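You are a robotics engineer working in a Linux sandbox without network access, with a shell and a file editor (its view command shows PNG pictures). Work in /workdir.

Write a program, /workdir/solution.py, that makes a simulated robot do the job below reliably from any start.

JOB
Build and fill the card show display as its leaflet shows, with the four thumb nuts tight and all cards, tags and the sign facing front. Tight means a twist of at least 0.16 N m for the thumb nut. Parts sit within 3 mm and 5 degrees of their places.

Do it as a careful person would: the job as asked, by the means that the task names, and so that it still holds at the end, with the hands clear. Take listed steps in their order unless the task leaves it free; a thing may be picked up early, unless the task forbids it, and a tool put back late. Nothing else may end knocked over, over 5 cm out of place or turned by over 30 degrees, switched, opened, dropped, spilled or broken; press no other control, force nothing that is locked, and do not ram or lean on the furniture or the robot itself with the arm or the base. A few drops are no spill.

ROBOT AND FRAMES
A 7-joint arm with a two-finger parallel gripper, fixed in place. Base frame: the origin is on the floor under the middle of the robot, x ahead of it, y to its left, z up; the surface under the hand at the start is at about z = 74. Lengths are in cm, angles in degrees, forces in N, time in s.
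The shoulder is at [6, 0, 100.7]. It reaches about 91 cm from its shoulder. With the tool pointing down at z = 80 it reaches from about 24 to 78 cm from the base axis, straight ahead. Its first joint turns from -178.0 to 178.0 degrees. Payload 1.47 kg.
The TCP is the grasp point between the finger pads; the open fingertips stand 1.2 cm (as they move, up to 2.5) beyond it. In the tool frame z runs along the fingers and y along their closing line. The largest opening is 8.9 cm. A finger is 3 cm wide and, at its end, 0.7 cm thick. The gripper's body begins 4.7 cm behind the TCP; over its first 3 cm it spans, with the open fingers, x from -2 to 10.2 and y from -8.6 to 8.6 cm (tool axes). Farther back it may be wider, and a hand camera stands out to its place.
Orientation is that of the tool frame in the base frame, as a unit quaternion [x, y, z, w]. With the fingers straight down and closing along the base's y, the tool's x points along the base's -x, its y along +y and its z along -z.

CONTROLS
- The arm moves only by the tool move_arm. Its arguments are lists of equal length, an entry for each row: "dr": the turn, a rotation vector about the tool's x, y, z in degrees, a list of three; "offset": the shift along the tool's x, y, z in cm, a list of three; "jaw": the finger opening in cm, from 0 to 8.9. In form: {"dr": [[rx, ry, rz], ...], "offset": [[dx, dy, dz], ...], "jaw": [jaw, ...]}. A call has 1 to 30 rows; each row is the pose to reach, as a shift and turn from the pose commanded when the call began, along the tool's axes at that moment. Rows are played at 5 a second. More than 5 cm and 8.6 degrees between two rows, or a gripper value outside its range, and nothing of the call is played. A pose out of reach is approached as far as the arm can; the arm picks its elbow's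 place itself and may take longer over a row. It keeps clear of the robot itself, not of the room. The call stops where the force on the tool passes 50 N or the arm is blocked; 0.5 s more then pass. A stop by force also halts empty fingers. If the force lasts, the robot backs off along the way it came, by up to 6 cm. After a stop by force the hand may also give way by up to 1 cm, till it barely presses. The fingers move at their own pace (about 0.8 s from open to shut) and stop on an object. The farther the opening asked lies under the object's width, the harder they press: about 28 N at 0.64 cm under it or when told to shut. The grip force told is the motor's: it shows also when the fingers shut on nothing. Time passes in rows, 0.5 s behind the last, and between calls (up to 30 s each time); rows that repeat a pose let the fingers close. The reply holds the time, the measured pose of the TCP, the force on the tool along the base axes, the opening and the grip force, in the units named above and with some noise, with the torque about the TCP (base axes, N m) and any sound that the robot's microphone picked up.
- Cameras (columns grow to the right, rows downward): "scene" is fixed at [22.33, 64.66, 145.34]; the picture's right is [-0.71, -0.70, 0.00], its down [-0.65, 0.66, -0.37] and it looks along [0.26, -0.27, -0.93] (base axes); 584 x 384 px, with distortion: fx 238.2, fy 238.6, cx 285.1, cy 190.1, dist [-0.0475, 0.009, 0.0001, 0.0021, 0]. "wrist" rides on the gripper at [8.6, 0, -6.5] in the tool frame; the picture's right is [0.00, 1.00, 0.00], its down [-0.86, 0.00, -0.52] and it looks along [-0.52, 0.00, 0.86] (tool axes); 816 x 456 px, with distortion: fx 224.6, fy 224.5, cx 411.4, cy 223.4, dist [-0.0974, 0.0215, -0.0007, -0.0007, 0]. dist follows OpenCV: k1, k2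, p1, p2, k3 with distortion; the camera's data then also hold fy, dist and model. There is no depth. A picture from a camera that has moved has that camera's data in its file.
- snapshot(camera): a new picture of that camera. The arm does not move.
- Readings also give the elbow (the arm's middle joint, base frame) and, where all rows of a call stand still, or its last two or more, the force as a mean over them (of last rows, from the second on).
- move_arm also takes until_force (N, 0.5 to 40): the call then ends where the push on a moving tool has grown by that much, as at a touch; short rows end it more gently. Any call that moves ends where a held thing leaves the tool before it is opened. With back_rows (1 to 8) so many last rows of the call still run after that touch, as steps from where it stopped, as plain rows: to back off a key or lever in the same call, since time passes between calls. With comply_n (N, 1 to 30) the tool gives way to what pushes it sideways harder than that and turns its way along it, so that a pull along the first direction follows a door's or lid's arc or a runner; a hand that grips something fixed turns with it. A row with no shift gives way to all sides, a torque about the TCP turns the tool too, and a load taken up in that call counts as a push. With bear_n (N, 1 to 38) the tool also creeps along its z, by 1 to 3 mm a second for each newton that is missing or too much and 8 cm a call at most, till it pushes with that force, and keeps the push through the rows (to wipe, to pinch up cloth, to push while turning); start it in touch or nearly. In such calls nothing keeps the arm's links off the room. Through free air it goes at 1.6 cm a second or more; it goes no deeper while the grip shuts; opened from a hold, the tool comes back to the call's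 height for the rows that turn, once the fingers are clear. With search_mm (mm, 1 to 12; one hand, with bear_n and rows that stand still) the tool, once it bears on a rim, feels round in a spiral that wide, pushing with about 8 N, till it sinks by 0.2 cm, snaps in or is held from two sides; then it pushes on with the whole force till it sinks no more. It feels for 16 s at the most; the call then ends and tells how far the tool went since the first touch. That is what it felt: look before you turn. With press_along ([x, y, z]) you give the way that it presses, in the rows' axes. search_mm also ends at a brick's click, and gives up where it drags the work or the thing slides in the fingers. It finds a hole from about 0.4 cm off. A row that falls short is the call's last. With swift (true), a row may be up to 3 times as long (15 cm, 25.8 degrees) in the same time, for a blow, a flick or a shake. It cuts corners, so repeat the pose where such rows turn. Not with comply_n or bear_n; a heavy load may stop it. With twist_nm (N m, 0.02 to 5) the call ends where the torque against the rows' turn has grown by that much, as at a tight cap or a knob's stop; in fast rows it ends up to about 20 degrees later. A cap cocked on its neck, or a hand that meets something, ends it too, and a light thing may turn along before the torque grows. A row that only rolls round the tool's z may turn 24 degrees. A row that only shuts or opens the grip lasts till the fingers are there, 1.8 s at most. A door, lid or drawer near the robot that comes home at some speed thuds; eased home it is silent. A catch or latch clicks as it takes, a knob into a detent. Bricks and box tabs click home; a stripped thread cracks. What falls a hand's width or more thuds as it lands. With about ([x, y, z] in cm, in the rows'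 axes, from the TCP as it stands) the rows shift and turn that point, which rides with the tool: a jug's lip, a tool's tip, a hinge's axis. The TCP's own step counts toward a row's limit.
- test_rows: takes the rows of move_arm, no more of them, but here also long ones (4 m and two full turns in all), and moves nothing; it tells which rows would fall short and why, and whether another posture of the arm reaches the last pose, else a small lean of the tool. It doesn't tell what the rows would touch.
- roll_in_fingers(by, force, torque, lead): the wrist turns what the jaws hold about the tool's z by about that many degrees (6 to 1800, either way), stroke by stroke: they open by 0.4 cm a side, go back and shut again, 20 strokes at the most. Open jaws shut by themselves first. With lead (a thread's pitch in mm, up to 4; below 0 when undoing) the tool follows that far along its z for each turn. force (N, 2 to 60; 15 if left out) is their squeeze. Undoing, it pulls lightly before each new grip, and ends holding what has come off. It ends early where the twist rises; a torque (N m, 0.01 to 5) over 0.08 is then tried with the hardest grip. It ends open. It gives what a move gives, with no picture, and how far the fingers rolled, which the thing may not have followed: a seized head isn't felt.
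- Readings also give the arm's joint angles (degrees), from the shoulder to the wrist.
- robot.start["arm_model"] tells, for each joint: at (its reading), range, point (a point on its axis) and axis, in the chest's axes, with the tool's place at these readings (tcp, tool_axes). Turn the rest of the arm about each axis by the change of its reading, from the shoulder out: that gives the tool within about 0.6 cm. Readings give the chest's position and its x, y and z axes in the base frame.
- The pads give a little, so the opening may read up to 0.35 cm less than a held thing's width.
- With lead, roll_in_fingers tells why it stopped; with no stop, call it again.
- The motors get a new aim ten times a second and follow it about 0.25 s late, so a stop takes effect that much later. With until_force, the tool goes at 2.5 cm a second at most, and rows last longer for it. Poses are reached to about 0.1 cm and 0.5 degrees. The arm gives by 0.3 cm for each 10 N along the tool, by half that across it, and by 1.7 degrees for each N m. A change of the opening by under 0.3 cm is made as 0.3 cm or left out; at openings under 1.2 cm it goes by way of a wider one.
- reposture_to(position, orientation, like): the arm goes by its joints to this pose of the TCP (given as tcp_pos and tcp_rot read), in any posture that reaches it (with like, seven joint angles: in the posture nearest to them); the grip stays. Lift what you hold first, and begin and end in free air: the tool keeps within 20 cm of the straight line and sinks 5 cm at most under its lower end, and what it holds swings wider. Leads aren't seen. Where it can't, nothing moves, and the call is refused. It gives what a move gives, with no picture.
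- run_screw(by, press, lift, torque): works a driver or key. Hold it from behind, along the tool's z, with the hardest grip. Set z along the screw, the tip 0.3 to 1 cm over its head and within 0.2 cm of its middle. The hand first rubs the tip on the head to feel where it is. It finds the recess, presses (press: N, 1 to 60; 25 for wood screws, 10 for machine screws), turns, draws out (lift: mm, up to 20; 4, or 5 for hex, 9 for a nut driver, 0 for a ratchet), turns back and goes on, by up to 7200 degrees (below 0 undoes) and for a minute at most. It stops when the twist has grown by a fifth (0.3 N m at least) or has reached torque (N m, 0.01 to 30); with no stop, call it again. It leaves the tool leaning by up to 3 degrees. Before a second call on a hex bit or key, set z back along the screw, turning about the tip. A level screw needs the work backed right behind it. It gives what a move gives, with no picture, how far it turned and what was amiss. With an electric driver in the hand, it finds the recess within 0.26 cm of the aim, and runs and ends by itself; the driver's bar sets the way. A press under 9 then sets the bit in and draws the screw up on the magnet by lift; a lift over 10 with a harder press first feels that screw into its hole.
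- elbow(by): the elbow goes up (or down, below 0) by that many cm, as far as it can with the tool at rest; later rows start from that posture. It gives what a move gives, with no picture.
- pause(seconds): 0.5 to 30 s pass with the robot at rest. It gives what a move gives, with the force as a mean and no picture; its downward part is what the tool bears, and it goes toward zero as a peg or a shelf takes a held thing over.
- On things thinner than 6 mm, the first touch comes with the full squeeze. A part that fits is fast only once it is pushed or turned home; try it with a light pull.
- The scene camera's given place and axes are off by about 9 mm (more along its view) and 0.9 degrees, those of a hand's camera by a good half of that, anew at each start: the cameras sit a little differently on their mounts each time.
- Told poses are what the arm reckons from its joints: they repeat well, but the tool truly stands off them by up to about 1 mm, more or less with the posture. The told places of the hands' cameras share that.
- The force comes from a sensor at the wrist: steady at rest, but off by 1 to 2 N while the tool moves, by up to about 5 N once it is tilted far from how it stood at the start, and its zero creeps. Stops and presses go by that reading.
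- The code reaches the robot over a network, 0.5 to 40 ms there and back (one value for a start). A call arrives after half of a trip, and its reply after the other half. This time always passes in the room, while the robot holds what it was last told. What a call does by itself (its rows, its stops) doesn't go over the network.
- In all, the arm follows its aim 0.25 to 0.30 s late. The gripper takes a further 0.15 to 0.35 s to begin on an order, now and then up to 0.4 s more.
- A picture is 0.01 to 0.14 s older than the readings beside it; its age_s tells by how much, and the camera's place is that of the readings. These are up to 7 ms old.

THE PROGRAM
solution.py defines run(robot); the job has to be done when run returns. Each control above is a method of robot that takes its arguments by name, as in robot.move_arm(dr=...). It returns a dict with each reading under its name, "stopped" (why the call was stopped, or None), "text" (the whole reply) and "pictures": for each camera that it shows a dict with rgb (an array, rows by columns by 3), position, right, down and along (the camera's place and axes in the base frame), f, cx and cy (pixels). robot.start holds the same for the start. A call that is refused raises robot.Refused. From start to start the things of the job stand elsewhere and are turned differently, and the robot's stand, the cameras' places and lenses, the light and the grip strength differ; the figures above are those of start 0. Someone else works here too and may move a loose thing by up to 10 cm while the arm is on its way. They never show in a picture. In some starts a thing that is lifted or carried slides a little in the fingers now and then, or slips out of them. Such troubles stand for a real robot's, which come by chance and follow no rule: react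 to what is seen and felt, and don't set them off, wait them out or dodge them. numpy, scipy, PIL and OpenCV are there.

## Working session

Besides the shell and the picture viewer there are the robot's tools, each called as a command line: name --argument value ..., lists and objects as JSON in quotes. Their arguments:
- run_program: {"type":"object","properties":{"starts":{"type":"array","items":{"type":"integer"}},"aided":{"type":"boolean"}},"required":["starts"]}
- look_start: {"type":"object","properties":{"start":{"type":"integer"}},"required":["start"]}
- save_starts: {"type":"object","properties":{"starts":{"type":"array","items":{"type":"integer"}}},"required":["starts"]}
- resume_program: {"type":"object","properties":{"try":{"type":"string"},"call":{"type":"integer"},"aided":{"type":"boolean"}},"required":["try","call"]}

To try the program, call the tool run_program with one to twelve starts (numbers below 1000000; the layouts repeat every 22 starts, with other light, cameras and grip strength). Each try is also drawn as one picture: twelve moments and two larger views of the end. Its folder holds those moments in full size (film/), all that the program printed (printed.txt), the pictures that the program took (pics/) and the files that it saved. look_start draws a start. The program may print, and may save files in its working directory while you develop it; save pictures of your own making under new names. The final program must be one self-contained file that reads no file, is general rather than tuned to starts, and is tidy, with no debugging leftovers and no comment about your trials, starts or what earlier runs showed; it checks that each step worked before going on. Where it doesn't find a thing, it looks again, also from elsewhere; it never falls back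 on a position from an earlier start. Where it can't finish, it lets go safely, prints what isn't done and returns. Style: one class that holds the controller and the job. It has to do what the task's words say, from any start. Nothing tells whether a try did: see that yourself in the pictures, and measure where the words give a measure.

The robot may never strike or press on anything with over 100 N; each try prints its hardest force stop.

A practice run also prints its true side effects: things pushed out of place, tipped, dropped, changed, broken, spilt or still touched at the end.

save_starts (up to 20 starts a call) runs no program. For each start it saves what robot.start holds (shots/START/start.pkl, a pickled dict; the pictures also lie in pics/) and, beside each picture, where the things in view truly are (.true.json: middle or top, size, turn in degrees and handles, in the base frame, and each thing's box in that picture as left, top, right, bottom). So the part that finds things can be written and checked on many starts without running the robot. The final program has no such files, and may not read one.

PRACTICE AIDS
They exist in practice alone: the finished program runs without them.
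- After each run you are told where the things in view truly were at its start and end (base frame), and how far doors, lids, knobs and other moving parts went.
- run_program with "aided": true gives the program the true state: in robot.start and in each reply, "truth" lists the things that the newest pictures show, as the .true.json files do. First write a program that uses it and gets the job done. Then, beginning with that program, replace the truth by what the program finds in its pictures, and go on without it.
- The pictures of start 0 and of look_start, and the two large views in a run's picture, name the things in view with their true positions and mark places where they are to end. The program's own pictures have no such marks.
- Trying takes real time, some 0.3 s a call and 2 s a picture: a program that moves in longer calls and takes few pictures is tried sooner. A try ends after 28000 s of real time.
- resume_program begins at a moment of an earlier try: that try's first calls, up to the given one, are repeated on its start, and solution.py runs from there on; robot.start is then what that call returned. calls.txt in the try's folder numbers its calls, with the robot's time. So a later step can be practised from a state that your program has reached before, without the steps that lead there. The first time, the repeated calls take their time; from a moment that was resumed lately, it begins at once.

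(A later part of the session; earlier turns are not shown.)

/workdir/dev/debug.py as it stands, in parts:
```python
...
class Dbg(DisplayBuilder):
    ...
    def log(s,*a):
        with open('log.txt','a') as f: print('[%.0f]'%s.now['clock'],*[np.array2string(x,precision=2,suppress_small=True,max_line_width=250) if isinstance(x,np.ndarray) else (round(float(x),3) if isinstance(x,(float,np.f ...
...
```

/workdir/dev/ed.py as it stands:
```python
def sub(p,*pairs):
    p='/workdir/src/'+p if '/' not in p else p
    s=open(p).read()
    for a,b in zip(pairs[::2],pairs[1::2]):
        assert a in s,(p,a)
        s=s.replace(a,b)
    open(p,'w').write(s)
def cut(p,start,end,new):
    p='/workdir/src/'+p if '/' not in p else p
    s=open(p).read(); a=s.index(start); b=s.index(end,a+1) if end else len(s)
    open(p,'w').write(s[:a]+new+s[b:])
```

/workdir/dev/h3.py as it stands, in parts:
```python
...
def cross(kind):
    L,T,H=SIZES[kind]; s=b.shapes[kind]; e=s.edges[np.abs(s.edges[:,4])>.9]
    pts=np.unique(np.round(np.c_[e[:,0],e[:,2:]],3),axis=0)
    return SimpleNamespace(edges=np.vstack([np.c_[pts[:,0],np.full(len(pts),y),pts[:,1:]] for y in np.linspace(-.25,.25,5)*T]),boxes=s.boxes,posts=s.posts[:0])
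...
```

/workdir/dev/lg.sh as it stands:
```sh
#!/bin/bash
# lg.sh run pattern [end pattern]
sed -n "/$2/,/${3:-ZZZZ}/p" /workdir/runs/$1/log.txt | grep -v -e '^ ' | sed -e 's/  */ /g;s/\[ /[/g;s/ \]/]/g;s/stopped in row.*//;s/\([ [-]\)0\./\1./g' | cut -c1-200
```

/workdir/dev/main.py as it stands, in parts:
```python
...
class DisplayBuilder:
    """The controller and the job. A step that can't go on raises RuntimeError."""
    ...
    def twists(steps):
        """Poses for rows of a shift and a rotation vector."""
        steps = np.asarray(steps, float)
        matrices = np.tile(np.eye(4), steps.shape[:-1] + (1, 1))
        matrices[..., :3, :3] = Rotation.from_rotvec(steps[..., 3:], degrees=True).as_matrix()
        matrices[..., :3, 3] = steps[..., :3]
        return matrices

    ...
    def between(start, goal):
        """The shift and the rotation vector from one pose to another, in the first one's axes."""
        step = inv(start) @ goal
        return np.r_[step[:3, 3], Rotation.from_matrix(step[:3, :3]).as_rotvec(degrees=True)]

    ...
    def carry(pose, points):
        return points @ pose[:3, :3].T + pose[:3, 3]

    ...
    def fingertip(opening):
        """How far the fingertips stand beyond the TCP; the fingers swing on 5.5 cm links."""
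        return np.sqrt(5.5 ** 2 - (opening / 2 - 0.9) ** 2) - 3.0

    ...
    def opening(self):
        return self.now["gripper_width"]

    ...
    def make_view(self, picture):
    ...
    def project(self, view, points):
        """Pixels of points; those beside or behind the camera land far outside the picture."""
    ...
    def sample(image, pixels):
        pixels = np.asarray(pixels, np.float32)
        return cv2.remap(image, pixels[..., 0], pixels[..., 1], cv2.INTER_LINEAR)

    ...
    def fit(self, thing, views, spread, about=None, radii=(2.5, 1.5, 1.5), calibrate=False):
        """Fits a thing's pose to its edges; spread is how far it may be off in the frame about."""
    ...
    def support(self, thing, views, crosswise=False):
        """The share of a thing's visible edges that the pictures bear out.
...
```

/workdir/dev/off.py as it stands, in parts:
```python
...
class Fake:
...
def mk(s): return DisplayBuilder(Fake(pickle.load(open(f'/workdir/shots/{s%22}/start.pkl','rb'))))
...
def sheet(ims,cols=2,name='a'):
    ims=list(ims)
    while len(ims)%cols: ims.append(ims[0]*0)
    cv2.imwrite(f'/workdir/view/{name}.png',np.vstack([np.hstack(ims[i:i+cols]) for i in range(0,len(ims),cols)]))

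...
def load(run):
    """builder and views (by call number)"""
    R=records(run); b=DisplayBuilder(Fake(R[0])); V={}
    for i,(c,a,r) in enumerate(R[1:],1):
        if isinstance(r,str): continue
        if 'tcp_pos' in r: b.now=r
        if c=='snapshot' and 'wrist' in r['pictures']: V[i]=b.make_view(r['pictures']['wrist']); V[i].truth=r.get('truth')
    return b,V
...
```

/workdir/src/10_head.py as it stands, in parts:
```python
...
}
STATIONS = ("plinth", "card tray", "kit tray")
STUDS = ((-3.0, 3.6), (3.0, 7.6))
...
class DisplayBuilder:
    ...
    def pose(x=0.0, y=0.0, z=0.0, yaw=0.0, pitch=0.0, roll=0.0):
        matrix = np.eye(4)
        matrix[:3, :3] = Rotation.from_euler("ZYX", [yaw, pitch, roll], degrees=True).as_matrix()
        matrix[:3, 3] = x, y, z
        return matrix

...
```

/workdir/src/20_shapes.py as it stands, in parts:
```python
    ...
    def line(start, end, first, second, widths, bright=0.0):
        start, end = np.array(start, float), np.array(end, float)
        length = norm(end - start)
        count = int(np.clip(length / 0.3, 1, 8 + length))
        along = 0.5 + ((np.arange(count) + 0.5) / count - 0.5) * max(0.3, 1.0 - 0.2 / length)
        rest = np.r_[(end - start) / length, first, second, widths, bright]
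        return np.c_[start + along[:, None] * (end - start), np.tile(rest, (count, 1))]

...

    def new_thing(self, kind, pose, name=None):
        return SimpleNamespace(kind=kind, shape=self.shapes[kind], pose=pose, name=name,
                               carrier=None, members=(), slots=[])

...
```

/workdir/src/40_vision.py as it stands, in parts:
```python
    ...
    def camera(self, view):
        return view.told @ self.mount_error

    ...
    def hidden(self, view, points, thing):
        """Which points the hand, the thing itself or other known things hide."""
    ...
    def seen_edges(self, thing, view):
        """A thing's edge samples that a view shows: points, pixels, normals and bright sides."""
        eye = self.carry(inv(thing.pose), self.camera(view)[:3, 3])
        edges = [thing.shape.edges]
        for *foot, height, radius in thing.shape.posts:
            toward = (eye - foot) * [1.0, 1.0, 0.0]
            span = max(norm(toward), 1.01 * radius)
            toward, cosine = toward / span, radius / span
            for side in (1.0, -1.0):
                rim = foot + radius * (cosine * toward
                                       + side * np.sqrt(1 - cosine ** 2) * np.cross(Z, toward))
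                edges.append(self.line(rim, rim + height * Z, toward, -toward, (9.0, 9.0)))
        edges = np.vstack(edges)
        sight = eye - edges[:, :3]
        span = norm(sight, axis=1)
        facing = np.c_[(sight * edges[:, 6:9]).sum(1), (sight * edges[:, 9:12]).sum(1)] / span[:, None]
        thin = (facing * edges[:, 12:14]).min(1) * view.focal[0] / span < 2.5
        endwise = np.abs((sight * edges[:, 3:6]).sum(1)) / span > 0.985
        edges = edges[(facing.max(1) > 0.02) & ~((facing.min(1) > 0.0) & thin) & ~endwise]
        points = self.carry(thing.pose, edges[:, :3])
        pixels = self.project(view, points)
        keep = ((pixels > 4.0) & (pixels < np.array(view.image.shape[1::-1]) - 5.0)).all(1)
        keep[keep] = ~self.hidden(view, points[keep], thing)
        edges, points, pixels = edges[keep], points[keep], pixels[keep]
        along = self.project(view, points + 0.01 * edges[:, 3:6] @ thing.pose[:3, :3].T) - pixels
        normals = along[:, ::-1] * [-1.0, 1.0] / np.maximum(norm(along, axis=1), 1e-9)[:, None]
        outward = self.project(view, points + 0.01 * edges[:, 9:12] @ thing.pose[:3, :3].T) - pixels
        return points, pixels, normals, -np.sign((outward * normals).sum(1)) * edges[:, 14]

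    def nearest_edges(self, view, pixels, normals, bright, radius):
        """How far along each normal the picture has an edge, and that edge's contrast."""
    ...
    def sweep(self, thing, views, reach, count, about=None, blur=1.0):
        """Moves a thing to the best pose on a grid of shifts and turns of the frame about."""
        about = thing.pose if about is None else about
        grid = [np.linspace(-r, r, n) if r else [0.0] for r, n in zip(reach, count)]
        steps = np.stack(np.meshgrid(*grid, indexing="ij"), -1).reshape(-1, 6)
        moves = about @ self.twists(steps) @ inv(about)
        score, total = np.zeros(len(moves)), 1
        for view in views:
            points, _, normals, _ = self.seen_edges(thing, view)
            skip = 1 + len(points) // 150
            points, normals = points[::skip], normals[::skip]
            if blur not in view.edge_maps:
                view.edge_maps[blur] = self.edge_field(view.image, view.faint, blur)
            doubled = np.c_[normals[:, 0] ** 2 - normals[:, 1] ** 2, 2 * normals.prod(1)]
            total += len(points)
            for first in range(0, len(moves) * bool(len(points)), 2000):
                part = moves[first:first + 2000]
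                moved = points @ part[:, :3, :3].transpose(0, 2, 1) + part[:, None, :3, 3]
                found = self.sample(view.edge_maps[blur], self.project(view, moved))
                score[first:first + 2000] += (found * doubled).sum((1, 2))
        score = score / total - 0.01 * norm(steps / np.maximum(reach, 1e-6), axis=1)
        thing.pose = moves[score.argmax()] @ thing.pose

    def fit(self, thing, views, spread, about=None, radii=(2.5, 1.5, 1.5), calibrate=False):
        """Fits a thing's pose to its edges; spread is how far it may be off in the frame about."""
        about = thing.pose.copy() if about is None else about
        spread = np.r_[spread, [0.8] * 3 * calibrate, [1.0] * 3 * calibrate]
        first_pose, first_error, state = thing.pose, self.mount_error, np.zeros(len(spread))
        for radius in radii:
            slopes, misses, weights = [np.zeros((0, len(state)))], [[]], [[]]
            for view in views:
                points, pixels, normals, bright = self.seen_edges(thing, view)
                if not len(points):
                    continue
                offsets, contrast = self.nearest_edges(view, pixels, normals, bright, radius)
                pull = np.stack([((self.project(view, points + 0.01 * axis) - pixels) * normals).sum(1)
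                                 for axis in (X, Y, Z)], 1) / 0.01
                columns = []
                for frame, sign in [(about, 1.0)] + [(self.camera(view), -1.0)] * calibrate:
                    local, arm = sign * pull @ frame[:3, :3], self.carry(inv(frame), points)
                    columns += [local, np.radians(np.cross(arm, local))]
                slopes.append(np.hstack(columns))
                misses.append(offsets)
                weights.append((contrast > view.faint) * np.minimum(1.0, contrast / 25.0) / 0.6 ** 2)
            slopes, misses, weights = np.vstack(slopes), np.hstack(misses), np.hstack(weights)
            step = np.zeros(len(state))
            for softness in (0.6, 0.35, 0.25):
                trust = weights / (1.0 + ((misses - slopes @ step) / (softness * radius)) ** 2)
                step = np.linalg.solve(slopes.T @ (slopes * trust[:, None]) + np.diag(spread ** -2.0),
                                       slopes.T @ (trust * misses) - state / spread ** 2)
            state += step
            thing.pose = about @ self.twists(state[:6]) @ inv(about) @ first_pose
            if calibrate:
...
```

```bash
cd /workdir && dev/lg.sh 016_start111 'STEP sign' 'FAIL' | awk '/ tap /{printf "%s%s%s ",$3,$4,$NF; next}{print}' | cut -c1-900 | head -24; for r in runs/016*; do echo $r $(grep calibrate $r/log.txt | tail -1| cut -c1-120); done; cat dev/h4.py
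```

```text
[1818] STEP sign
[1818] pick None [. -. 3.95] .0 1.9
[1823] align card tray .668 .68 [.31 .01 -.13 -.02 .07 -.09]
[1823] own .896
[1828] gripped .32 [-.47 -.73 .73] [-.03 .08 -.08] [-.06 .02 -.03 -.22 -.21 .16] [72.6 60.4 9.2 54.6 -8.3 65.5 125.9]
[1831] lifted .29 [-.1 -.1 .] [-.01 -.01 .01] T:-.1 .1 .1 tilt 0
[1836] align plinth .697 .621 [-.09 .07 .12 -.6 -.27 .09]
[1839] held T:-.1 .1 .1 tilt 1
[1839] align plinth .405 .232 [-.01 -.05 .08 -.42 -.27 -.22]
[1846] rim -.076
(0.0,.0).01 (0.12,.0)-.01 (-.12,.0).02 (0.0,.1).0 (0.0,-.1)-.07 (0.12,.1)-.01 (0.12,-.1)-.04 (-.12,.1)-.03 (-.12,-.1)-.04 [1910] rim -.03
[1918] squared -.036 T:-.1 .1 .0 tilt 0
[1925] rim .02
(0.0,.0).01 (0.12,.0).02 (-.12,.0)-.01 (0.0,.1).01 (0.0,-.1)-.07 (0.12,.1)-.01 (0.12,-.1)-.02 (-.12,.1)-.0 (-.12,-.1)-.05 (0.24,.0)-.01 (-.24,.0).0 (0.0,.2).0 (0.0,-.2)-.11 (0.24,.1)-.01 (0.24,-.1)-.08 (-.24,.1)-.03 (-.24,-.1)-.03 (0.12,.2)-.03 (0.12,-.2)-.05 (-.12,.2)-.03 (-.12,-.2)-.02 (0.24,.2)-.03 (0.24,-.2)-.06 (-.24,.2)-.04 (-.24,-.2)-.05 [2086] rim -.02
[2093] SAVED retry2 call 935
[2093] RETRY it slipped out of the fingers []
[2108] align plinth .627 .537 [-.01 -.04 .09 -.56 -.08 -.03]
[2108] fallen .856 .891 [.08 .39 .94 1.04 -.27 1.] T:0.0 .0 -.1 tilt 1
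[2108] pick None [-. . 3.95] -.0 1.9
[2113] align plinth .49 .233 [-.08 -.04 .09 -.62 -.1 .23]
[2113] own .625
[2117] gripped .29 [-.13 -.24 1.15] [. -.05 .01] [-.01 .04 -.03 .08 -.05 -.07] [56.7 13.6 4. 129.7 -1.9 37.5 -73.8]
[2120] lifted .29 [-.1 -.1 .2] [-.01 -.02 .01] T:0.0 .0 -.1 tilt 1
[2123] align plinth .64 .526 [.02 -. .07 -.79 -.26 -.11]
runs/016_start100 [53] calibrate [0.99 0.91 0.98 0.98] [-0.1 -0.31 0.39 0.36 -0.38 -0.16] [34.98 47.25 73.98]
runs/016_start102 [52] calibrate [1. 0.96 0.99 0.99] [ 0.05 -0.15 -0.03 0.22 -0.04 0.01] [40.17 38.63 73.96]
runs/016_start103 [53] calibrate [0.97 0.93 0.99 0.99] [-0.16 0.25 0.52 0.84 0.21 -0.27] [39.01 40.71 73.97]
runs/016_start107 [51] calibrate [0.98 0.96 0.98 0.98] [ 0.21 0.37 0.36 -0.24 -0.22 0.14] [44.32 -3.99 74.02]
runs/016_start108 [52] calibrate [0.98 0.97 0.97 0.98] [ 0.77 0.21 -0.29 -0.25 0.29 0.49] [39.52 38.77 73.96]
runs/016_start109 [52] calibrate [0.97 0.96 0.99 0.99] [-0.21 -0.1 0.32 0.09 -0.06 0.39] [33.66 36.77 74. ]
runs/016_start110 [52] calibrate [0.98 0.97 1. 0.99] [-0.54 0.33 -0.22 -0.11 0.17 -0.17] [40.19 39.72 74.02]
runs/016_start111 [53] calibrate [0.99 0.99 0.9 0.94] [ 0.01 0.6 -0.1 -0.23 0.23 -1.37] [34.35 45.79 74.03]
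runs/016_start112 [51] calibrate [1. 0.97 1. 0.99] [ 0.11 0.28 -0.87 -0.16 -0.02 -0.74] [45.78 35.67 74.02]
runs/016_start113 [52] calibrate [1. 1. 0.99 0.99] [-0.1 0.04 -0.78 -0.23 1.01 -0.54] [45.62 36.33 73.97]
from h3 import *
ims=[]
kind=sys.argv[1]; sel=[int(a) for a in sys.argv[2:]]
for n,v in enumerate([v for v in V if v.kind==kind]):
    if n not in sel: continue
    if np.isnan(v.home[0]): v.home[0]=.38
    part=prep(v); P=part.pose@b.pose(-v.home[0]); L,T,H=SIZES[kind]
    C=b.carry(P,np.array([[sx*L/2,0,z] for sx in(-1,1) for z in(0,H)])); uv=b.project(v,C)
    k=2.2; x0,y0=411-25,60
    im=cv2.warpAffine(np.clip(255*(v.image[...,::-1]/255)**.7,0,255).astype(np.uint8),np.array([[k,0,-k*x0],[0,k,-k*y0]],float),(120,760),flags=cv2.INTER_CUBIC)
    for u in uv:
        p=np.round((u-[x0,y0])*k).astype(int); cv2.line(im,(0,int(p[1])),(25,int(p[1])),(0,255,255),1); cv2.line(im,(95,int(p[1])),(120,int(p[1])),(0,255,255),1)
    cv2.putText(im,'%d %.2f'%(n,v.rim),(2,14),0,.45,(255,255,255),1); ims.append(im)
sheet(ims,len(ims))
```

```bash
cd /workdir/dev && cat > g2.py <<'E'
from off import *
def head(run,n=45):
    R=[]
    with open(f'/workdir/runs/{run}/rec.pkl','rb') as f:
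        for _ in range(n): R.append(pickle.load(f))
    b=DisplayBuilder(Fake(R[0])); V=[]
    for c,a,r in R[1:]:
        if isinstance(r,str): continue
        if 'tcp_pos' in r: b.now=r
        if c=='snapshot': V.append(b.make_view(r['pictures']['wrist']))
    b.mount_error=R[-1][2]['mount_error']; b.table=R[-1][2]['table']
    return b,V
if __name__=='__main__':
  ims=[]
  for run in ('016_start111','016_start109'):
    b,V=head(run); print(len(V),[v.opening for v in V])
    v=V[1]; k=2.4; x0,y0=411-250,230
    im=cv2.warpAffine(np.clip(255*(v.image[...,::-1]/255)**.6,0,255).astype(np.uint8),np.array([[k,0,-k*x0],[0,k,-k*y0]],float),(1200,480),flags=cv2.INTER_CUBIC)
    tip=b.fingertip(v.opening)
    for s in (1,-1):
        for x in (1.5,-1.5):
            for y in (0,.7):
                for z in np.arange(0,3.1,.5):
                    p=(b.project(v,b.carry(v.tool,np.array([[x,s*(v.opening/2+y),tip-z]])))[0]-[x0,y0])*k
                    cv2.circle(im,tuple(np.round(p).astype(int)),1,(0,255,0) if x>0 else (0,0,255),-1)
    ims.append(im)
  sheet(ims,1)
E
python3 g2.py
```

```text
12 [8.9, 8.9, 8.9, 8.9, 8.9, 8.9, 8.9, 8.9, 8.9, 8.9, 8.9, 2.85]
12 [8.87, 8.87, 8.87, 8.87, 8.87, 8.87, 8.87, 8.87, 8.87, 8.87, 8.87, 2.86]
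```

View /workdir/view/a.png

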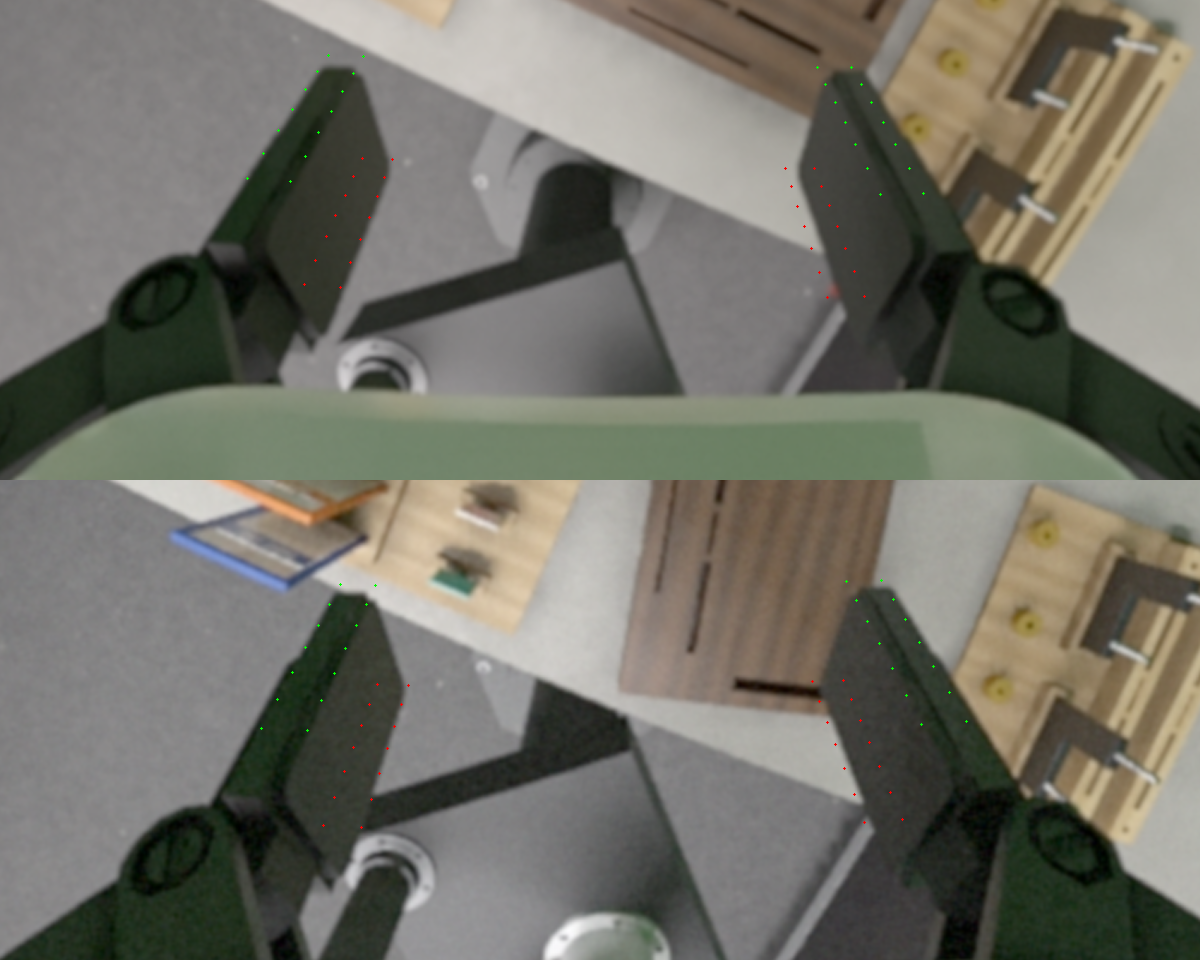

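```bash
cd /workdir/dev && ls ../runs | tr '\n' ' ' && cat > g3.py <<'E'
from g2 import *
import glob
D={}
for d in sorted(glob.glob('/workdir/runs/01[0-6]_*')):
    run=os.path.basename(d); st=run.split('start')[1]
    try:
        if 'calibrate' not in open(d+'/log.txt').read() or st in D: continue
        b,V=head(run,40)
    except Exception as e: print(run,repr(e)[:50]); continue
    V=[v for v in V if v.opening>8.5]
    for v in V: v.image=v.image.astype(np.float16)
    D[st]=(b.mount_error,b.table,V)
    print(run,len(V),b.between(np.eye(4),b.mount_error))
pickle.dump(D,open('/tmp/cal.pkl','wb'))
E
python3 g3.py
```

```text
002_start1 004_start0 005_start0 006_start0 006_start1 006_start10 006_start2 006_start3 006_start4 006_start5 006_start6 006_start7 006_start8 006_start9 007_start0 007_start6 008_start0 009_start0 010_start0 011_start0 011_start2 011_start8 012_start0 012_start2 012_start8 012_start9 013_start0 014_start9 015_start100 015_start101 015_start102 015_start103 015_start104 015_start105 015_start106 015_start107 016_start100 016_start102 016_start103 016_start107 016_start108 016_start109 016_start110 016_start111 016_start112 016_start113 010_start0 KeyError('mount_error')
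011_start0 KeyError('mount_error')
011_start2 KeyError('mount_error')
011_start8 KeyError('mount_error')
012_start0 KeyError('mount_error')
012_start2 KeyError('mount_error')
012_start8 KeyError('mount_error')
012_start9 KeyError('mount_error')
015_start100 KeyError('table')
015_start101 KeyError('table')
015_start102 KeyError('table')
015_start103 KeyError('table')
015_start104 KeyError('table')
015_start105 KeyError('table')
015_start106 KeyError('table')
015_start107 KeyError('table')
016_start100 11 [-0.1  -0.31  0.39  0.36 -0.38 -0.16]
016_start102 11 [ 0.05 -0.15 -0.03  0.22 -0.04  0.01]
016_start103 11 [-0.16  0.25  0.52  0.84  0.21 -0.27]
016_start107 11 [ 0.21  0.37  0.36 -0.24 -0.22  0.14]
016_start108 11 [ 0.77  0.21 -0.29 -0.25  0.29  0.49]
016_start109 11 [-0.21 -0.1   0.32  0.09 -0.06  0.39]
016_start110 11 [-0.54  0.33 -0.22 -0.11  0.17 -0.17]
016_start111 11 [ 0.01  0.6  -0.1  -0.23  0.23 -1.37]
016_start112 11 [ 0.11  0.28 -0.87 -0.16 -0.02 -0.74]
016_start113 11 [-0.1   0.04 -0.78 -0.23  1.01 -0.54]
```

```bash
cd /workdir/dev && cat > g3.py <<'E'
from off import *
import glob,re
D={}
for d in sorted(glob.glob('/workdir/runs/01[0-6]_*'))[::-1]:
    run=os.path.basename(d); st=run.split('start')[1]
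    L=[l for l in open(d+'/log.txt') if 'calibrate' in l] if os.path.exists(d+'/log.txt') else []
    if not L or st in D: continue
    a=[np.array(x.split(),float) for x in re.findall(r'\[([^\]]*)\]',L[-1])[1:]]
    R=[]
    with open(d+'/rec.pkl','rb') as f:
        for _ in range(40): R.append(pickle.load(f))
    b=DisplayBuilder(Fake(R[0])); V=[]
    for c,_,r in R[1:]:
        if isinstance(r,str): continue
        if 'tcp_pos' in r: b.now=r
        if c=='snapshot' and r['pictures'].get('wrist') and b.opening()>8.5: V.append(b.make_view(r['pictures']['wrist'])); V[-1].truth=r.get('truth')
    D[st]=(b.twists(a[1]),a[2],V); print(st,len(V),a[1],end='; ')
pickle.dump(D,open('/tmp/cal.pkl','wb'))
E
python3 g3.py; cat > g4.py <<'E'
from off import *
D=pickle.load(open('/tmp/cal.pkl','rb')); b=mk(0)
# rectify onto a canonical camera at the plane x=0: mean picture of the hand over runs
acc=[]
ys,zs=np.meshgrid(np.arange(3,7.5,.01),np.arange(3.0,-3.5,-.01))
ims=[]
for X0 in (1.2,-1.2):
  acc=[]
  for st,(E,p,V) in D.items():
    b.mount_error=E
    for s in (1,-1):
        P=np.stack([0*ys+X0,s*(ys+(V[0].opening-8.9)/2),zs],-1)
        acc.append(np.median([b.sample(v.image.mean(2),b.project(v,b.carry(v.tool,P))) for v in V],axis=0))
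  m=np.mean(acc,0); im=cv2.cvtColor(np.clip(255*(m/180)**.6,0,255).astype(np.uint8),cv2.COLOR_GRAY2BGR)
  for y in np.arange(3,7.5,.5):
    for z in np.arange(3,-3.5,-.5): cv2.circle(im,(int((y-3)*100),int((3-z)*100)),1,(0,255,0) if y%1==0 and z%1==0 else (0,0,255),-1)
  ims.append(im)
sheet(ims,2); print(b.fingertip(8.9))
E
python3 g4.py
```

```text
113 11 [-0.1   0.04 -0.78 -0.23  1.01 -0.54]; 112 11 [ 0.11  0.28 -0.87 -0.16 -0.02 -0.74]; 111 11 [ 0.01  0.6  -0.1  -0.23  0.23 -1.37]; 110 11 [-0.54  0.33 -0.22 -0.11  0.17 -0.17]; 109 11 [-0.21 -0.1   0.32  0.09 -0.06  0.39]; 108 11 [ 0.77  0.21 -0.29 -0.25  0.29  0.49]; 107 11 [ 0.21  0.37  0.36 -0.24 -0.22  0.14]; 103 11 [-0.16  0.25  0.52  0.84  0.21 -0.27]; 102 11 [ 0.05 -0.15 -0.03  0.22 -0.04  0.01]; 100 11 [-0.1  -0.31  0.39  0.36 -0.38 -0.16]; 106 11 [-0.28 -0.13  0.57 -0.09  0.33 -0.16]; 105 11 [-0.85 -0.13  0.53  0.08 -0.03  0.51]; 104 11 [ 0.08  0.58 -0.98 -0.25  0.25  0.12]; 101 11 [ 0.21  0.08 -0.21  0.07 -0.44 -0.02]; 9 11 [ 0.31 -0.17 -0.67  0.47 -0.78  1.47]; 8 11 [ 0.04  0.34  0.75  0.52 -0.19 -0.51]; 2 11 [-0.05  0.62 -0.03 -0.17 -0.18 -0.25]; 0 11 [-0.18  0.19 -0.28  0.27 -0.16  0.17]; 1.2008927622589933
```

View /workdir/view/a.png

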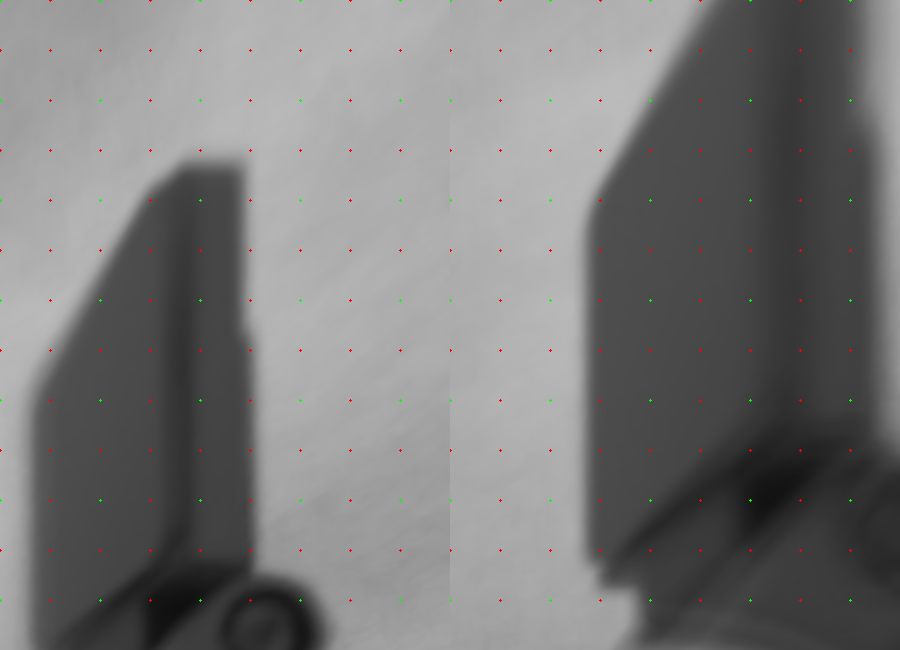

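```bash
cd /workdir/dev && cat > e1.py <<'E'
from ed import *
sub('20_shapes.py','''    def new_thing(self, kind, pose, name=None):''','''    def fingers(self, view):
        """The outline of the open fingers, as a thing; they are darker than what lies behind."""
        origin, edges = np.array([0.0, view.opening / 2, self.fingertip(view.opening)]), []
        for (start, end, outward), side in itertools.product(FINGER_EDGES, ((1, 1, 1), (1, -1, 1))):
            edges.append(self.line((origin + start) * side, (origin + end) * side, X,
                                   np.multiply(outward, side), (9.0, 9.0), -1.0))
        shape = SimpleNamespace(edges=np.vstack(edges), posts=[], boxes=None)
        return SimpleNamespace(shape=shape, pose=view.tool)

    def new_thing(self, kind, pose, name=None):''')
sub('10_head.py','''STATIONS =''','''FINGER_EDGES = (
    ((1.4, 0.3, 0.0), (1.4, 0.8, 0.0), (0, 0, 1)), ((-1.1, 0.0, 0.0), (1.0, 0.0, 0.0), (0, -1, 0)),
    ((-1.36, 0.0, -0.4), (-1.36, 0.0, -3.4), (0, -1, 0)),
    ((1.4, 0.84, -0.2), (1.4, 0.84, -1.5), (0, 1, 0)), ((1.4, 0.92, -2.0), (1.4, 0.92, -3.8), (0, 1, 0)),
)
STATIONS =''')
sub('40_vision.py','''        keep[keep] = ~self.hidden(view, points[keep], thing)
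''','''        if thing.shape.boxes is not None:
            keep[keep] = ~self.hidden(view, points[keep], thing)
''','''radii=(2.5, 1.5, 1.5), calibrate=False):
        """Fits a thing's pose to its edges; spread is how far it may be off in the frame about."""''','''radii=(2.5, 1.5, 1.5), calibrate=False):
        """Fits a thing's pose to its edges; spread is how far it may be off in the frame about.

        With calibrate, the camera's place on its mount is fitted along, at last to the fingers too.
        """''','''            for view in views:
                points, pixels, normals, bright = self.seen_edges(thing, view)
                if not len(points):
                    continue
''','''            subjects = [(thing, view) for view in views]
            subjects += [(self.fingers(view), view) for view in views if calibrate and radius < 4.5]
            for subject, view in subjects:
                points, pixels, normals, bright = self.seen_edges(subject, view)
                if not len(points):
                    continue
''','''[(about, 1.0)] + [(self.camera(view), -1.0)] * calibrate''','''[(about, subject is thing)] + [(self.camera(view), -1.0)] * calibrate''')
E
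python3 e1.py; cat > g5.py <<'E'
from off import *
D=pickle.load(open('/tmp/cal.pkl','rb')); b=mk(0)
def res(V):
    O=[]
    for v in V:
        P,uv,n,br=b.seen_edges(b.fingers(v),v); o,c=b.nearest_edges(v,uv,n,br,3.5)
        O.append(np.where(c>12,o*-br,np.nan))
    L=b.carry(inv(v.tool),P)
    return np.nanmedian(O,axis=0),L,br
A=[]
for st,(E,p,V) in D.items():
    b.mount_error=E; o,L,br=res(V); A.append(o)
A=np.array(A); print(A.shape)
for l,m,s in zip(L,np.nanmedian(A,0),np.nanstd(A,0)): print(l,round(m,2),round(s,2),end=' | ')
E
python3 g5.py 2>&1 | grep -v Warn | sed 's/  */ /g'
```

```text
(18, 56)
[1.4 4.99 1.21] 0.11 0.89 | [ 1.4 -4.98 1.21] 0.89 1.02 | [-0.86 4.44 1.21] 1.68 0.62 | [-0.59 4.43 1.21] 1.97 0.62 | [-0.32 4.44 1.21] 2.07 0.6 | [-0.05 4.44 1.21] 1.9 0.69 | [0.22 4.44 1.21] 1.97 0.61 | [0.49 4.44 1.21] 2.06 0.57 | [0.76 4.44 1.21] 2.18 0.62 | [-0.86 -4.43 1.21] 1.19 0.74 | [-0.59 -4.43 1.21] 1.26 0.77 | [-0.32 -4.43 1.21] 1.29 0.71 | [-0.05 -4.43 1.21] 1.2 0.73 | [ 0.22 -4.43 1.21] 1.32 0.82 | [ 0.49 -4.43 1.21] 1.42 0.85 | [ 0.76 -4.43 1.21] 1.46 0.85 | [-1.36 4.43 0.57] -0.03 0.73 | [-1.36 4.44 0.29] -0.12 0.73 | [-1.36 4.43 0.01] -0.23 0.8 | [-1.36 4.44 -0.27] -0.26 0.78 | [-1.36 4.43 -0.55] -0.16 0.75 | [-1.36 4.44 -0.83] -0.17 0.82 | [-1.36 4.44 -1.11] -0.06 0.83 | [-1.36 4.44 -1.39] -0.04 0.83 | [-1.36 4.44 -1.67] -0.05 0.88 | [-1.36 4.44 -1.95] 0.02 0.86 | [-1.36 -4.43 0.57] -0.83 0.58 | [-1.36 -4.43 0.29] -0.8 0.6 | [-1.36 -4.43 0.01] -0.97 0.61 | [-1.36 -4.43 -0.27] -0.96 0.66 | [-1.36 -4.43 -0.55] -1.11 0.73 | [-1.36 -4.43 -0.83] -1.11 0.7 | [-1.36 -4.43 -1.11] -1.1 0.62 | [-1.36 -4.43 -1.39] -0.95 0.71 | [-1.36 -4.43 -1.67] -1.07 0.64 | [-1.36 -4.43 -1.95] -1.17 0.67 | [1.4 5.28 0.78] -0.31 0.76 | [1.4 5.27 0.5 ] -0.44 0.75 | [1.4 5.28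 0.23] -0.39 0.74 | [ 1.4 5.27 -0.05] -0.3 0.81 | [ 1.4 -5.27 0.78] 0.51 0.47 | [ 1.4 -5.27 0.5 ] 0.43 0.51 | [ 1.4 -5.27 0.23] 0.12 0.57 | [ 1.4 -5.27 -0.05] 0.33 0.53 | [ 1.4 5.36 -1.02] -0.75 1.16 | [ 1.4 5.36 -1.29] -0.78 1.22 | [ 1.4 5.36 -1.55] -0.99 1.29 | [ 1.4 5.35 -1.82] -1.04 1.14 | [ 1.4 5.35 -2.09] -1.1 1.1 | [ 1.4 5.36 -2.35] -1.29 1.04 | [ 1.4 -5.35 -1.02] -0.29 1.0 | [ 1.4 -5.35 -1.29] -0.17 1.06 | [ 1.4 -5.35 -1.55] -0.17 1.06 | [ 1.4 -5.35 -1.82] -0.2 1.11 | [ 1.4 -5.35 -2.09] -0.19 1.16 | [ 1.4 -5.35 -2.35] -0.26 1.17 | 
```

```bash
cd /workdir/dev && cat > e1.py <<'E'
from ed import *
cut('10_head.py','FINGER_EDGES','STATIONS =','''FINGER_EDGES = (
    ((1.4, 0.25, -0.03), (1.4, 0.85, -0.03), (0, 0, 1)),
    ((-1.1, 0.0, -0.15), (1.0, 0.0, -0.17), (0, -1, 0)),
    ((-1.42, 0.0, -0.4), (-1.42, 0.0, -3.4), (0, -1, 0)),
    ((1.4, 0.84, -0.2), (1.4, 0.84, -1.5), (0, 1, 0)),
    ((1.4, 0.94, -2.0), (1.4, 0.95, -3.8), (0, 1, 0)),
)
''')
E
python3 e1.py; cat > g5.py <<'E'
from off import *
import warnings; warnings.simplefilter('ignore')
D=pickle.load(open('/tmp/cal.pkl','rb')); b=mk(0)
def res(V):
    O=[]
    for v in V:
        P,uv,n,br=b.seen_edges(b.fingers(v),v); o,c=b.nearest_edges(v,uv,n,br,3.5)
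        O.append(np.where(c>12,o*-br,np.nan))
    return np.nanmedian(O,axis=0),b.carry(inv(v.tool),P)
A=[];B=[]
for st,(E,p,V) in D.items():
    b.mount_error=E; o,L=res(V); A.append(o)
    yaw=[t['yaw'] for v in V for t in v.truth or [] if 'plinth' in t['name']][0]
    pl=b.new_thing('plinth',b.pose(*p,yaw)); W=V[3:7]
    b.fit(pl,W,(1,1,.05,.1,.1,2),radii=(5,3,2,1.5)); s0=[b.support(pl,[v]) for v in W]; p0=pl.pose
    b.fit(pl,W,(1,1,.05,.1,.1,2),radii=(4,3,2,1.5,1.5),calibrate=True); s1=[b.support(pl,[v]) for v in W]
    o2,_=res(V); B.append(o2)
    print(st,np.array(s0),np.array(s1),b.between(E,b.mount_error),'rms %.2f %.2f'%(np.sqrt(np.nanmean(o**2)),np.sqrt(np.nanmean(o2**2))))
for M in (A,B):
    m=np.nanmedian(np.array(M),0); key=np.round(np.c_[L[:,0]>1.3,L[:,0]<-1.3,L[:,2]>1.1,L[:,2]<-.5,L[:,1]>0]*1.)
    print({tuple(int(x) for x in k):round(float(m[(key==k).all(1)].mean()),2) for k in np.unique(key,axis=0)})
E
python3 g5.py 2>&1 | sed 's/  */ /g'
```

```text
113 [1. 0.99 0.99 0.99] [1. 1. 0.98 0.99] [ 0.01 -0.02 0. -0.04 -0.04 0.21] rms 1.03 0.78
112 [1. 0.97 1. 1. ] [1. 0.97 1. 1. ] [ 0.04 0.02 -0.01 0.02 -0.07 0.29] rms 0.61 0.56
111 [0.99 0.99 0.91 0.92] [0.99 0.97 0.89 0.95] [ 0.05 -0.1 0.06 -0.15 -0.15 0.52] rms 1.58 1.13
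110 [0.98 0.97 1. 0.99] [0.98 0.98 1. 0.99] [ 0.01 -0.02 0.03 -0.03 -0.03 0.12] rms 0.55 0.43
109 [0.97 0.96 0.99 0.98] [0.97 0.95 0.99 0.98] [-0.01 -0.01 0.01 -0.02 0.02 0.03] rms 0.75 0.62
108 [0.98 0.97 0.97 0.98] [0.99 0.93 0.97 0.98] [-0.03 -0. -0.02 -0.02 0.04 0.26] rms 1.70 0.95
107 [0.98 0.96 0.97 0.98] [0.98 0.95 0.97 0.97] [-0. 0.01 -0.03 0. -0. 0.08] rms 0.61 0.47
103 [0.96 0.93 0.98 0.99] [0.97 0.93 0.99 0.99] [-0.01 -0. 0.01 -0. 0.05 -0.09] rms 0.70 0.65
102 [1. 0.95 0.99 0.99] [1. 0.94 0.99 0.99] [-0.01 0.02 -0.04 0.02 0.01 0.12] rms 0.60 0.36
100 [0.99 0.91 0.99 0.99] [0.99 0.9 0.98 0.98] [ 0.01 0.04 0. 0.08 -0.03 0.07] rms 0.48 0.45
106 [0.97 0.99 0.99 1. ] [0.97 0.99 0.98 1. ] [-0.03 0. 0.02 0.01 0.05 0.08] rms 1.03 0.46
105 [0.99 0.97 0.98 0.97] [0.99 0.98 0.98 0.97] [-0.01 -0.02 0.02 -0.04 0.02 -0.09] rms 0.90 0.74
104 [0.96 0.98 0.86 0.96] [0.95 0.99 0.9 0.96] [-0.06 0.03 -0.01 0.01 0.1 -0.03] rms 0.48 0.35
101 [0.98 0.96 0.98 0.95] [0.97 0.96 0.99 0.95] [-0.04 0.02 -0.02 0.03 0.09 -0.09] rms 0.67 0.49
9 [0.99 0.98 0.99 0.98] [0.99 0.97 0.99 0.98] [-0.04 0.02 -0.04 0.02 0.08 -0.54] rms 0.81 0.76
8 [1. 0.99 0.99 0.99] [1. 0.99 0.99 0.99] [-0. -0. -0.03 -0.03 0.01 0.03] rms 0.95 0.81
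2 [1. 0.98 0.99 0.97] [1. 0.98 1. 0.97] [-0.02 0.01 -0.01 0.01 0.03 0.19] rms 1.36 0.79
0 [0.97 0.95 1. 1. ] [0.97 0.96 0.99 0.99] [-0.02 0.02 -0.03 0.04 0.04 0.01] rms 0.58 0.69
{(0, 0, 0, 0, 0): -0.35, (0, 0, 0, 0, 1): 0.37, (0, 1, 0, 0, 0): -0.4, (0, 1, 0, 0, 1): 0.37, (0, 1, 0, 1, 0): -0.54, (0, 1, 0, 1, 1): 0.48, (1, 0, 0, 0, 0): 0.35, (1, 0, 0, 0, 1): -0.36, (1, 0, 0, 1, 0): 0.37, (1, 0, 0, 1, 1): -0.44, (1, 0, 1, 0, 0): 0.45, (1, 0, 1, 0, 1): -0.29}
{(0, 0, 0, 0, 0): -0.12, (0, 0, 0, 0, 1): 0.22, (0, 1, 0, 0, 0): -0.17, (0, 1, 0, 0, 1): 0.26, (0, 1, 0, 1, 0): -0.17, (0, 1, 0, 1, 1): 0.28, (1, 0, 0, 0, 0): 0.04, (1, 0, 0, 0, 1): -0.18, (1, 0, 0, 1, 0): -0.04, (1, 0, 0, 1, 1): 0.04, (1, 0, 1, 0, 0): 0.36, (1, 0, 1, 0, 1): 0.03}
```

```bash
cd /workdir/dev && cat > e1.py <<'E'
from ed import *
sub('40_vision.py','''                weights.append((contrast > view.faint) * np.minimum(1.0, contrast / 25.0) / 0.6 ** 2)''','''                weights.append((contrast > view.faint) * np.minimum(1.0, contrast / 25.0)
                               / (0.6 if subject is thing else 0.2) ** 2)''')
E
python3 e1.py; python3 g5.py 2>&1 | sed 's/  */ /g'
```

```text
113 [1. 0.99 0.99 0.99] [1. 1. 0.99 0.99] [ 0.04 -0.03 0. -0.06 -0.11 0.38] rms 1.03 0.76
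112 [1. 0.97 1. 1. ] [1. 0.96 1. 0.99] [ 0.1 0.01 0.01 0.01 -0.22 0.63] rms 0.61 0.46
111 [0.99 0.99 0.91 0.92] [0.99 0.96 0.87 0.94] [ 0.1 -0.11 0.08 -0.17 -0.29 0.79] rms 1.58 1.09
110 [0.98 0.97 1. 0.99] [0.97 0.98 1. 0.99] [ 0.02 -0.03 0.03 -0.04 -0.06 0.17] rms 0.55 0.42
109 [0.97 0.96 0.99 0.98] [0.95 0.93 0.99 0.99] [-0.06 -0.02 0.06 -0.01 0.14 -0.11] rms 0.75 0.34
108 [0.98 0.97 0.97 0.98] [0.99 0.85 0.96 0.98] [-0.08 -0.01 -0.01 -0.03 0.15 0.16] rms 1.70 0.70
107 [0.98 0.96 0.97 0.98] [0.98 0.95 0.96 0.98] [-0.04 0.01 -0.06 -0.01 0.08 -0.07] rms 0.61 0.49
103 [0.96 0.93 0.98 0.99] [0.97 0.93 0.99 0.98] [-0.02 -0. 0.01 0. 0.06 -0.15] rms 0.70 0.65
102 [1. 0.95 0.99 0.99] [1. 0.9 0.99 0.99] [ 0.01 0. -0.06 -0.03 -0.03 0.23] rms 0.60 0.22
100 [0.99 0.91 0.99 0.99] [0.99 0.89 0.97 0.98] [ 0.11 0.08 0. 0.16 -0.25 0.63] rms 0.48 0.62
106 [0.97 0.99 0.99 1. ] [0.98 0.96 0.98 1. ] [-0.01 0.03 0.04 0.09 -0.01 0.29] rms 1.03 0.33
105 [0.99 0.97 0.98 0.97] [0.98 0.98 0.98 0.97] [-0.02 -0.03 0.02 -0.06 0.04 -0.16] rms 0.90 0.66
104 [0.96 0.98 0.86 0.96] [0.95 0.98 0.91 0.96] [-0.06 0.02 -0.01 0. 0.11 -0.03] rms 0.48 0.34
101 [0.98 0.96 0.98 0.95] [0.97 0.92 0.98 0.91] [-0.18 0.04 -0.05 0.05 0.42 -0.81] rms 0.67 0.28
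9 [0.99 0.98 0.99 0.98] [0.99 0.89 0.97 0.99] [-0.12 0.01 -0.06 -0. 0.27 -1.02] rms 0.81 0.80
8 [1. 0.99 0.99 0.99] [0.99 0.99 0.99 1. ] [ 0.01 -0.01 -0.05 -0.05 -0.03 0.08] rms 0.95 0.75
2 [1. 0.98 0.99 0.97] [1. 0.97 1. 0.96] [-0.06 0. -0.01 -0. 0.13 0.03] rms 1.36 0.65
0 [0.97 0.95 1. 1. ] [0.96 0.95 1. 0.99] [-0.01 0.03 -0.06 0.05 0.01 0.08] rms 0.58 0.67
{(0, 0, 0, 0, 0): -0.35, (0, 0, 0, 0, 1): 0.37, (0, 1, 0, 0, 0): -0.4, (0, 1, 0, 0, 1): 0.37, (0, 1, 0, 1, 0): -0.54, (0, 1, 0, 1, 1): 0.48, (1, 0, 0, 0, 0): 0.35, (1, 0, 0, 0, 1): -0.36, (1, 0, 0, 1, 0): 0.37, (1, 0, 0, 1, 1): -0.44, (1, 0, 1, 0, 0): 0.45, (1, 0, 1, 0, 1): -0.29}
{(0, 0, 0, 0, 0): -0.04, (0, 0, 0, 0, 1): 0.08, (0, 1, 0, 0, 0): -0.06, (0, 1, 0, 0, 1): 0.17, (0, 1, 0, 1, 0): -0.02, (0, 1, 0, 1, 1): 0.19, (1, 0, 0, 0, 0): 0.03, (1, 0, 0, 0, 1): -0.21, (1, 0, 0, 1, 0): 0.03, (1, 0, 0, 1, 1): 0.21, (1, 0, 1, 0, 0): 0.12, (1, 0, 1, 0, 1): 0.08}
```

```bash
cd /workdir/dev && cat > g6.py <<'E'
from off import *
import warnings; warnings.simplefilter('ignore')
D=pickle.load(open('/tmp/cal.pkl','rb')); b=mk(0)
F=b.fingers
def tz(E): return b.between(np.eye(4),b.mount@E@inv(b.mount))
class No:
    pass
out=[]
for st,(E,p,V) in D.items():
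    yaw=[t['yaw'] for v in V for t in v.truth or [] if 'plinth' in t['name']][0]
    row=[tz(E)]
    for W,fing in ((V[:7],0),(V,0),(V[3:7],1),(V[:7],1),(V,1)):
        b.mount_error=E; pl=b.new_thing('plinth',b.pose(*p,yaw))
        b.fit(pl,V[3:7],(1,1,.05,.1,.1,2),radii=(5,3,2,1.5))
        def nof(v):
            f=F(v); f.shape.edges=f.shape.edges[:1]*0+np.r_[99,99,-99,1,0,0,0,1,0,0,0,1,1,1,0]; return f
        b.fingers=F if fing else nof
        b.fit(pl,W,(1,1,.05,.1,.1,2),radii=(4,3,2,1.5,1.5),calibrate=True); row.append(tz(b.mount_error))
    row=np.array(row); out.append(row); print(st,row[:,5],row[:,3],np.array([b.support(pl,[v]) for v in V]))
out=np.array(out); print(out.std(0)); print((out-out[:,-1:]).std(0))
E
python3 g6.py 2>&1 | sed 's/  */ /g;s/0\././g'
```

```text
113 [-.98 -.22 -.26 -.6 -.23 -.28] [-.59 -.74 -.7 -.69 -.78 -.75] [.97 .96 .92 .99 .99 .99 .99 .89 .65 .68 .96]
112 [-.62 .09 .07 .03 .09 .08] [.4 .28 .26 .26 .29 .28] [.97 .96 .83 1. .96 1. .98 .93 .74 .63 .96]
111 [-1.29 .02 -.01 -.47 .03 -.07] [.51 .43 .46 .34 .31 .3 ] [.78 .94 .52 .95 .99 .71 .94 .71 .64 .58 .95]
110 [-.23 -.03 -.02 -.06 -.05 -.03] [-.06 -.12 -.1 -.09 -.11 -.1 ] [.93 .97 .84 .98 .97 1. .99 .92 .77 .77 .86]
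109 [.37 .49 .48 .2 .46 .46] [-.15 -.16 -.18 -.21 -.19 -.2 ] [.94 .95 .9 .95 .88 .99 .99 .87 .85 .78 .89]
108 [.27 .57 .58 .33 .56 .56] [-.5 -.58 -.57 -.71 -.68 -.64] [.94 .97 .95 .93 .78 .84 .97 .85 .81 .92 .92]
107 [ .23 -.03 -.07 .13 -.03 -.08] [.12 .14 .12 .09 .1 .1 ] [.95 .36 .96 .92 .94 .99 .96 .87 .84 .88 .88]
103 [-.34 -.36 -.4 -.5 -.39 -.39] [-.04 -.11 -.09 -.02 -.03 -.03] [.91 .95 .82 .97 .91 .95 1. .85 .87 .74 .84]
102 [.03 .21 .21 .24 .18 .2 ] [ .03 -.11 -.1 -.06 -.08 -.1 ] [.97 .99 .85 .98 .81 .99 .99 .86 .84 .85 .97]
100 [.06 .22 .21 .73 .22 .23] [.41 .27 .29 .3 .38 .36] [.94 .99 .81 .98 .87 .98 .99 .91 .87 .84 .95]
106 [-.31 .09 .11 -.05 .09 .09] [-.2 -.3 -.31 -.34 -.35 -.33] [.94 .85 .96 .97 .98 .99 .99 .93 .81 .82 .9 ]
105 [.45 .17 .18 .29 .14 .19] [-.24 -.37 -.33 -.19 -.26 -.27] [.96 .95 .8 .98 .93 .96 .98 .91 .88 .76 .89]
104 [-.03 -.1 -.09 -.11 -.07 -.06] [-.28 -.32 -.33 -.35 -.35 -.34] [.87 .95 . .96 .99 .89 .97 .89 .96 .99 .89]
101 [ .21 -.46 -.49 -.7 -.46 -.48] [.39 .4 .44 .44 .35 .38] [.98 .89 .7 .97 .93 .91 .88 .87 .81 .77 .9 ]
9 [1.66 .15 .1 .65 .21 .12] [-.09 .06 -.05 .2 .07 -.01] [.86 .94 .9 .99 .98 .53 .98 .91 .7 .7 .93]
8 [-.34 -.33 -.31 -.25 -.34 -.33] [.43 .37 .37 .41 .34 .34] [.97 .76 .9 1. .98 .99 .98 .9 .87 .86 .92]
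2 [-.12 -.13 -.13 -.16 -.11 -.14] [.28 .23 .2 .16 .15 .14] [.99 .97 .85 1. .82 .99 .98 .9 .84 .82 .88]
0 [ .23 -.02 -.01 .29 -.03 .02] [ .05 -.06 -.07 -. .04 . ] [.92 .97 .76 .98 .94 .93 .99 .93 .8 .78 .9 ]
[[.31 .33 .52 .32 .31 .61]
 [.32 .34 .53 .33 .3 .26]
 [.32 .34 .53 .33 .31 .27]
 [.31 .32 .52 .33 .34 .39]
 [.31 .32 .53 .33 .29 .26]
 [.31 .32 .53 .32 .3 .27]]
[[.02 .03 .05 .07 .06 .57]
 [.03 .04 .05 .06 .08 .03]
 [.02 .04 .04 .06 .05 .02]
 [.03 .02 .01 .06 .09 .25]
 [.01 .01 .01 .03 .04 .04]
 [. . . . . . ]]
```

```bash
cd /workdir/dev && cat > l2.py <<'E'
from off import *
import glob
b=mk(0); ims=[]
for d in sorted(glob.glob('/workdir/runs/016*')):
    R=[]
    with open(d+'/rec.pkl','rb') as f:
        for _ in range(46): R.append(pickle.load(f))
    b=DisplayBuilder(Fake(R[0])); V=[]
    for c,_,r in R[1:]:
        if isinstance(r,str): continue
        if 'tcp_pos' in r: b.now=r
        if c=='snapshot': V.append(b.make_view(r['pictures']['wrist'])); W=r['world']; b.mount_error=r['mount_error']
    P=[w[2] for w in W if w[0]=='leaflet'][0]
    x,z=np.meshgrid(np.arange(-21.2,21.2,.14),np.arange(30,0,-.14)); Q=b.carry(P,np.stack([x,0*x-.05,z],-1))
    def sc(v):
        uv=b.project(v,Q[::10,::10]); ok=(uv>0).all(-1)&(uv<[816,330]).all(-1); return ok.mean()**3*np.abs(np.cross(uv[1:,1:]-uv[:-1,1:],uv[1:,1:]-uv[1:,:-1]))[ok[1:,1:]&ok[:-1,1:]&ok[1:,:-1]].sum()
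    v=max(V,key=sc); im=np.clip(b.sample(v.image,b.project(v,Q))[...,::-1],0,255).astype(np.uint8).copy(); cv2.putText(im,d[-3:],(2,14),0,.5,(0,0,255),1); ims.append(im)
sheet(ims,4)
E
python3 l2.py 2>&1 | grep -v -i -e warn -e cross; ls ../runs/004_start0/*.pkl ../view | tr '\n' ' '
```

```text
../runs/004_start0/leaf0.pkl ../runs/004_start0/leaf1.pkl ../runs/004_start0/leaf2.pkl ../runs/004_start0/leaf3.pkl ../runs/004_start0/leaf4.pkl ../runs/004_start0/leaf5.pkl ../runs/004_start0/leaf6.pkl  ../view: a.png b.png c.png scenes0.png scenes1.png 
```

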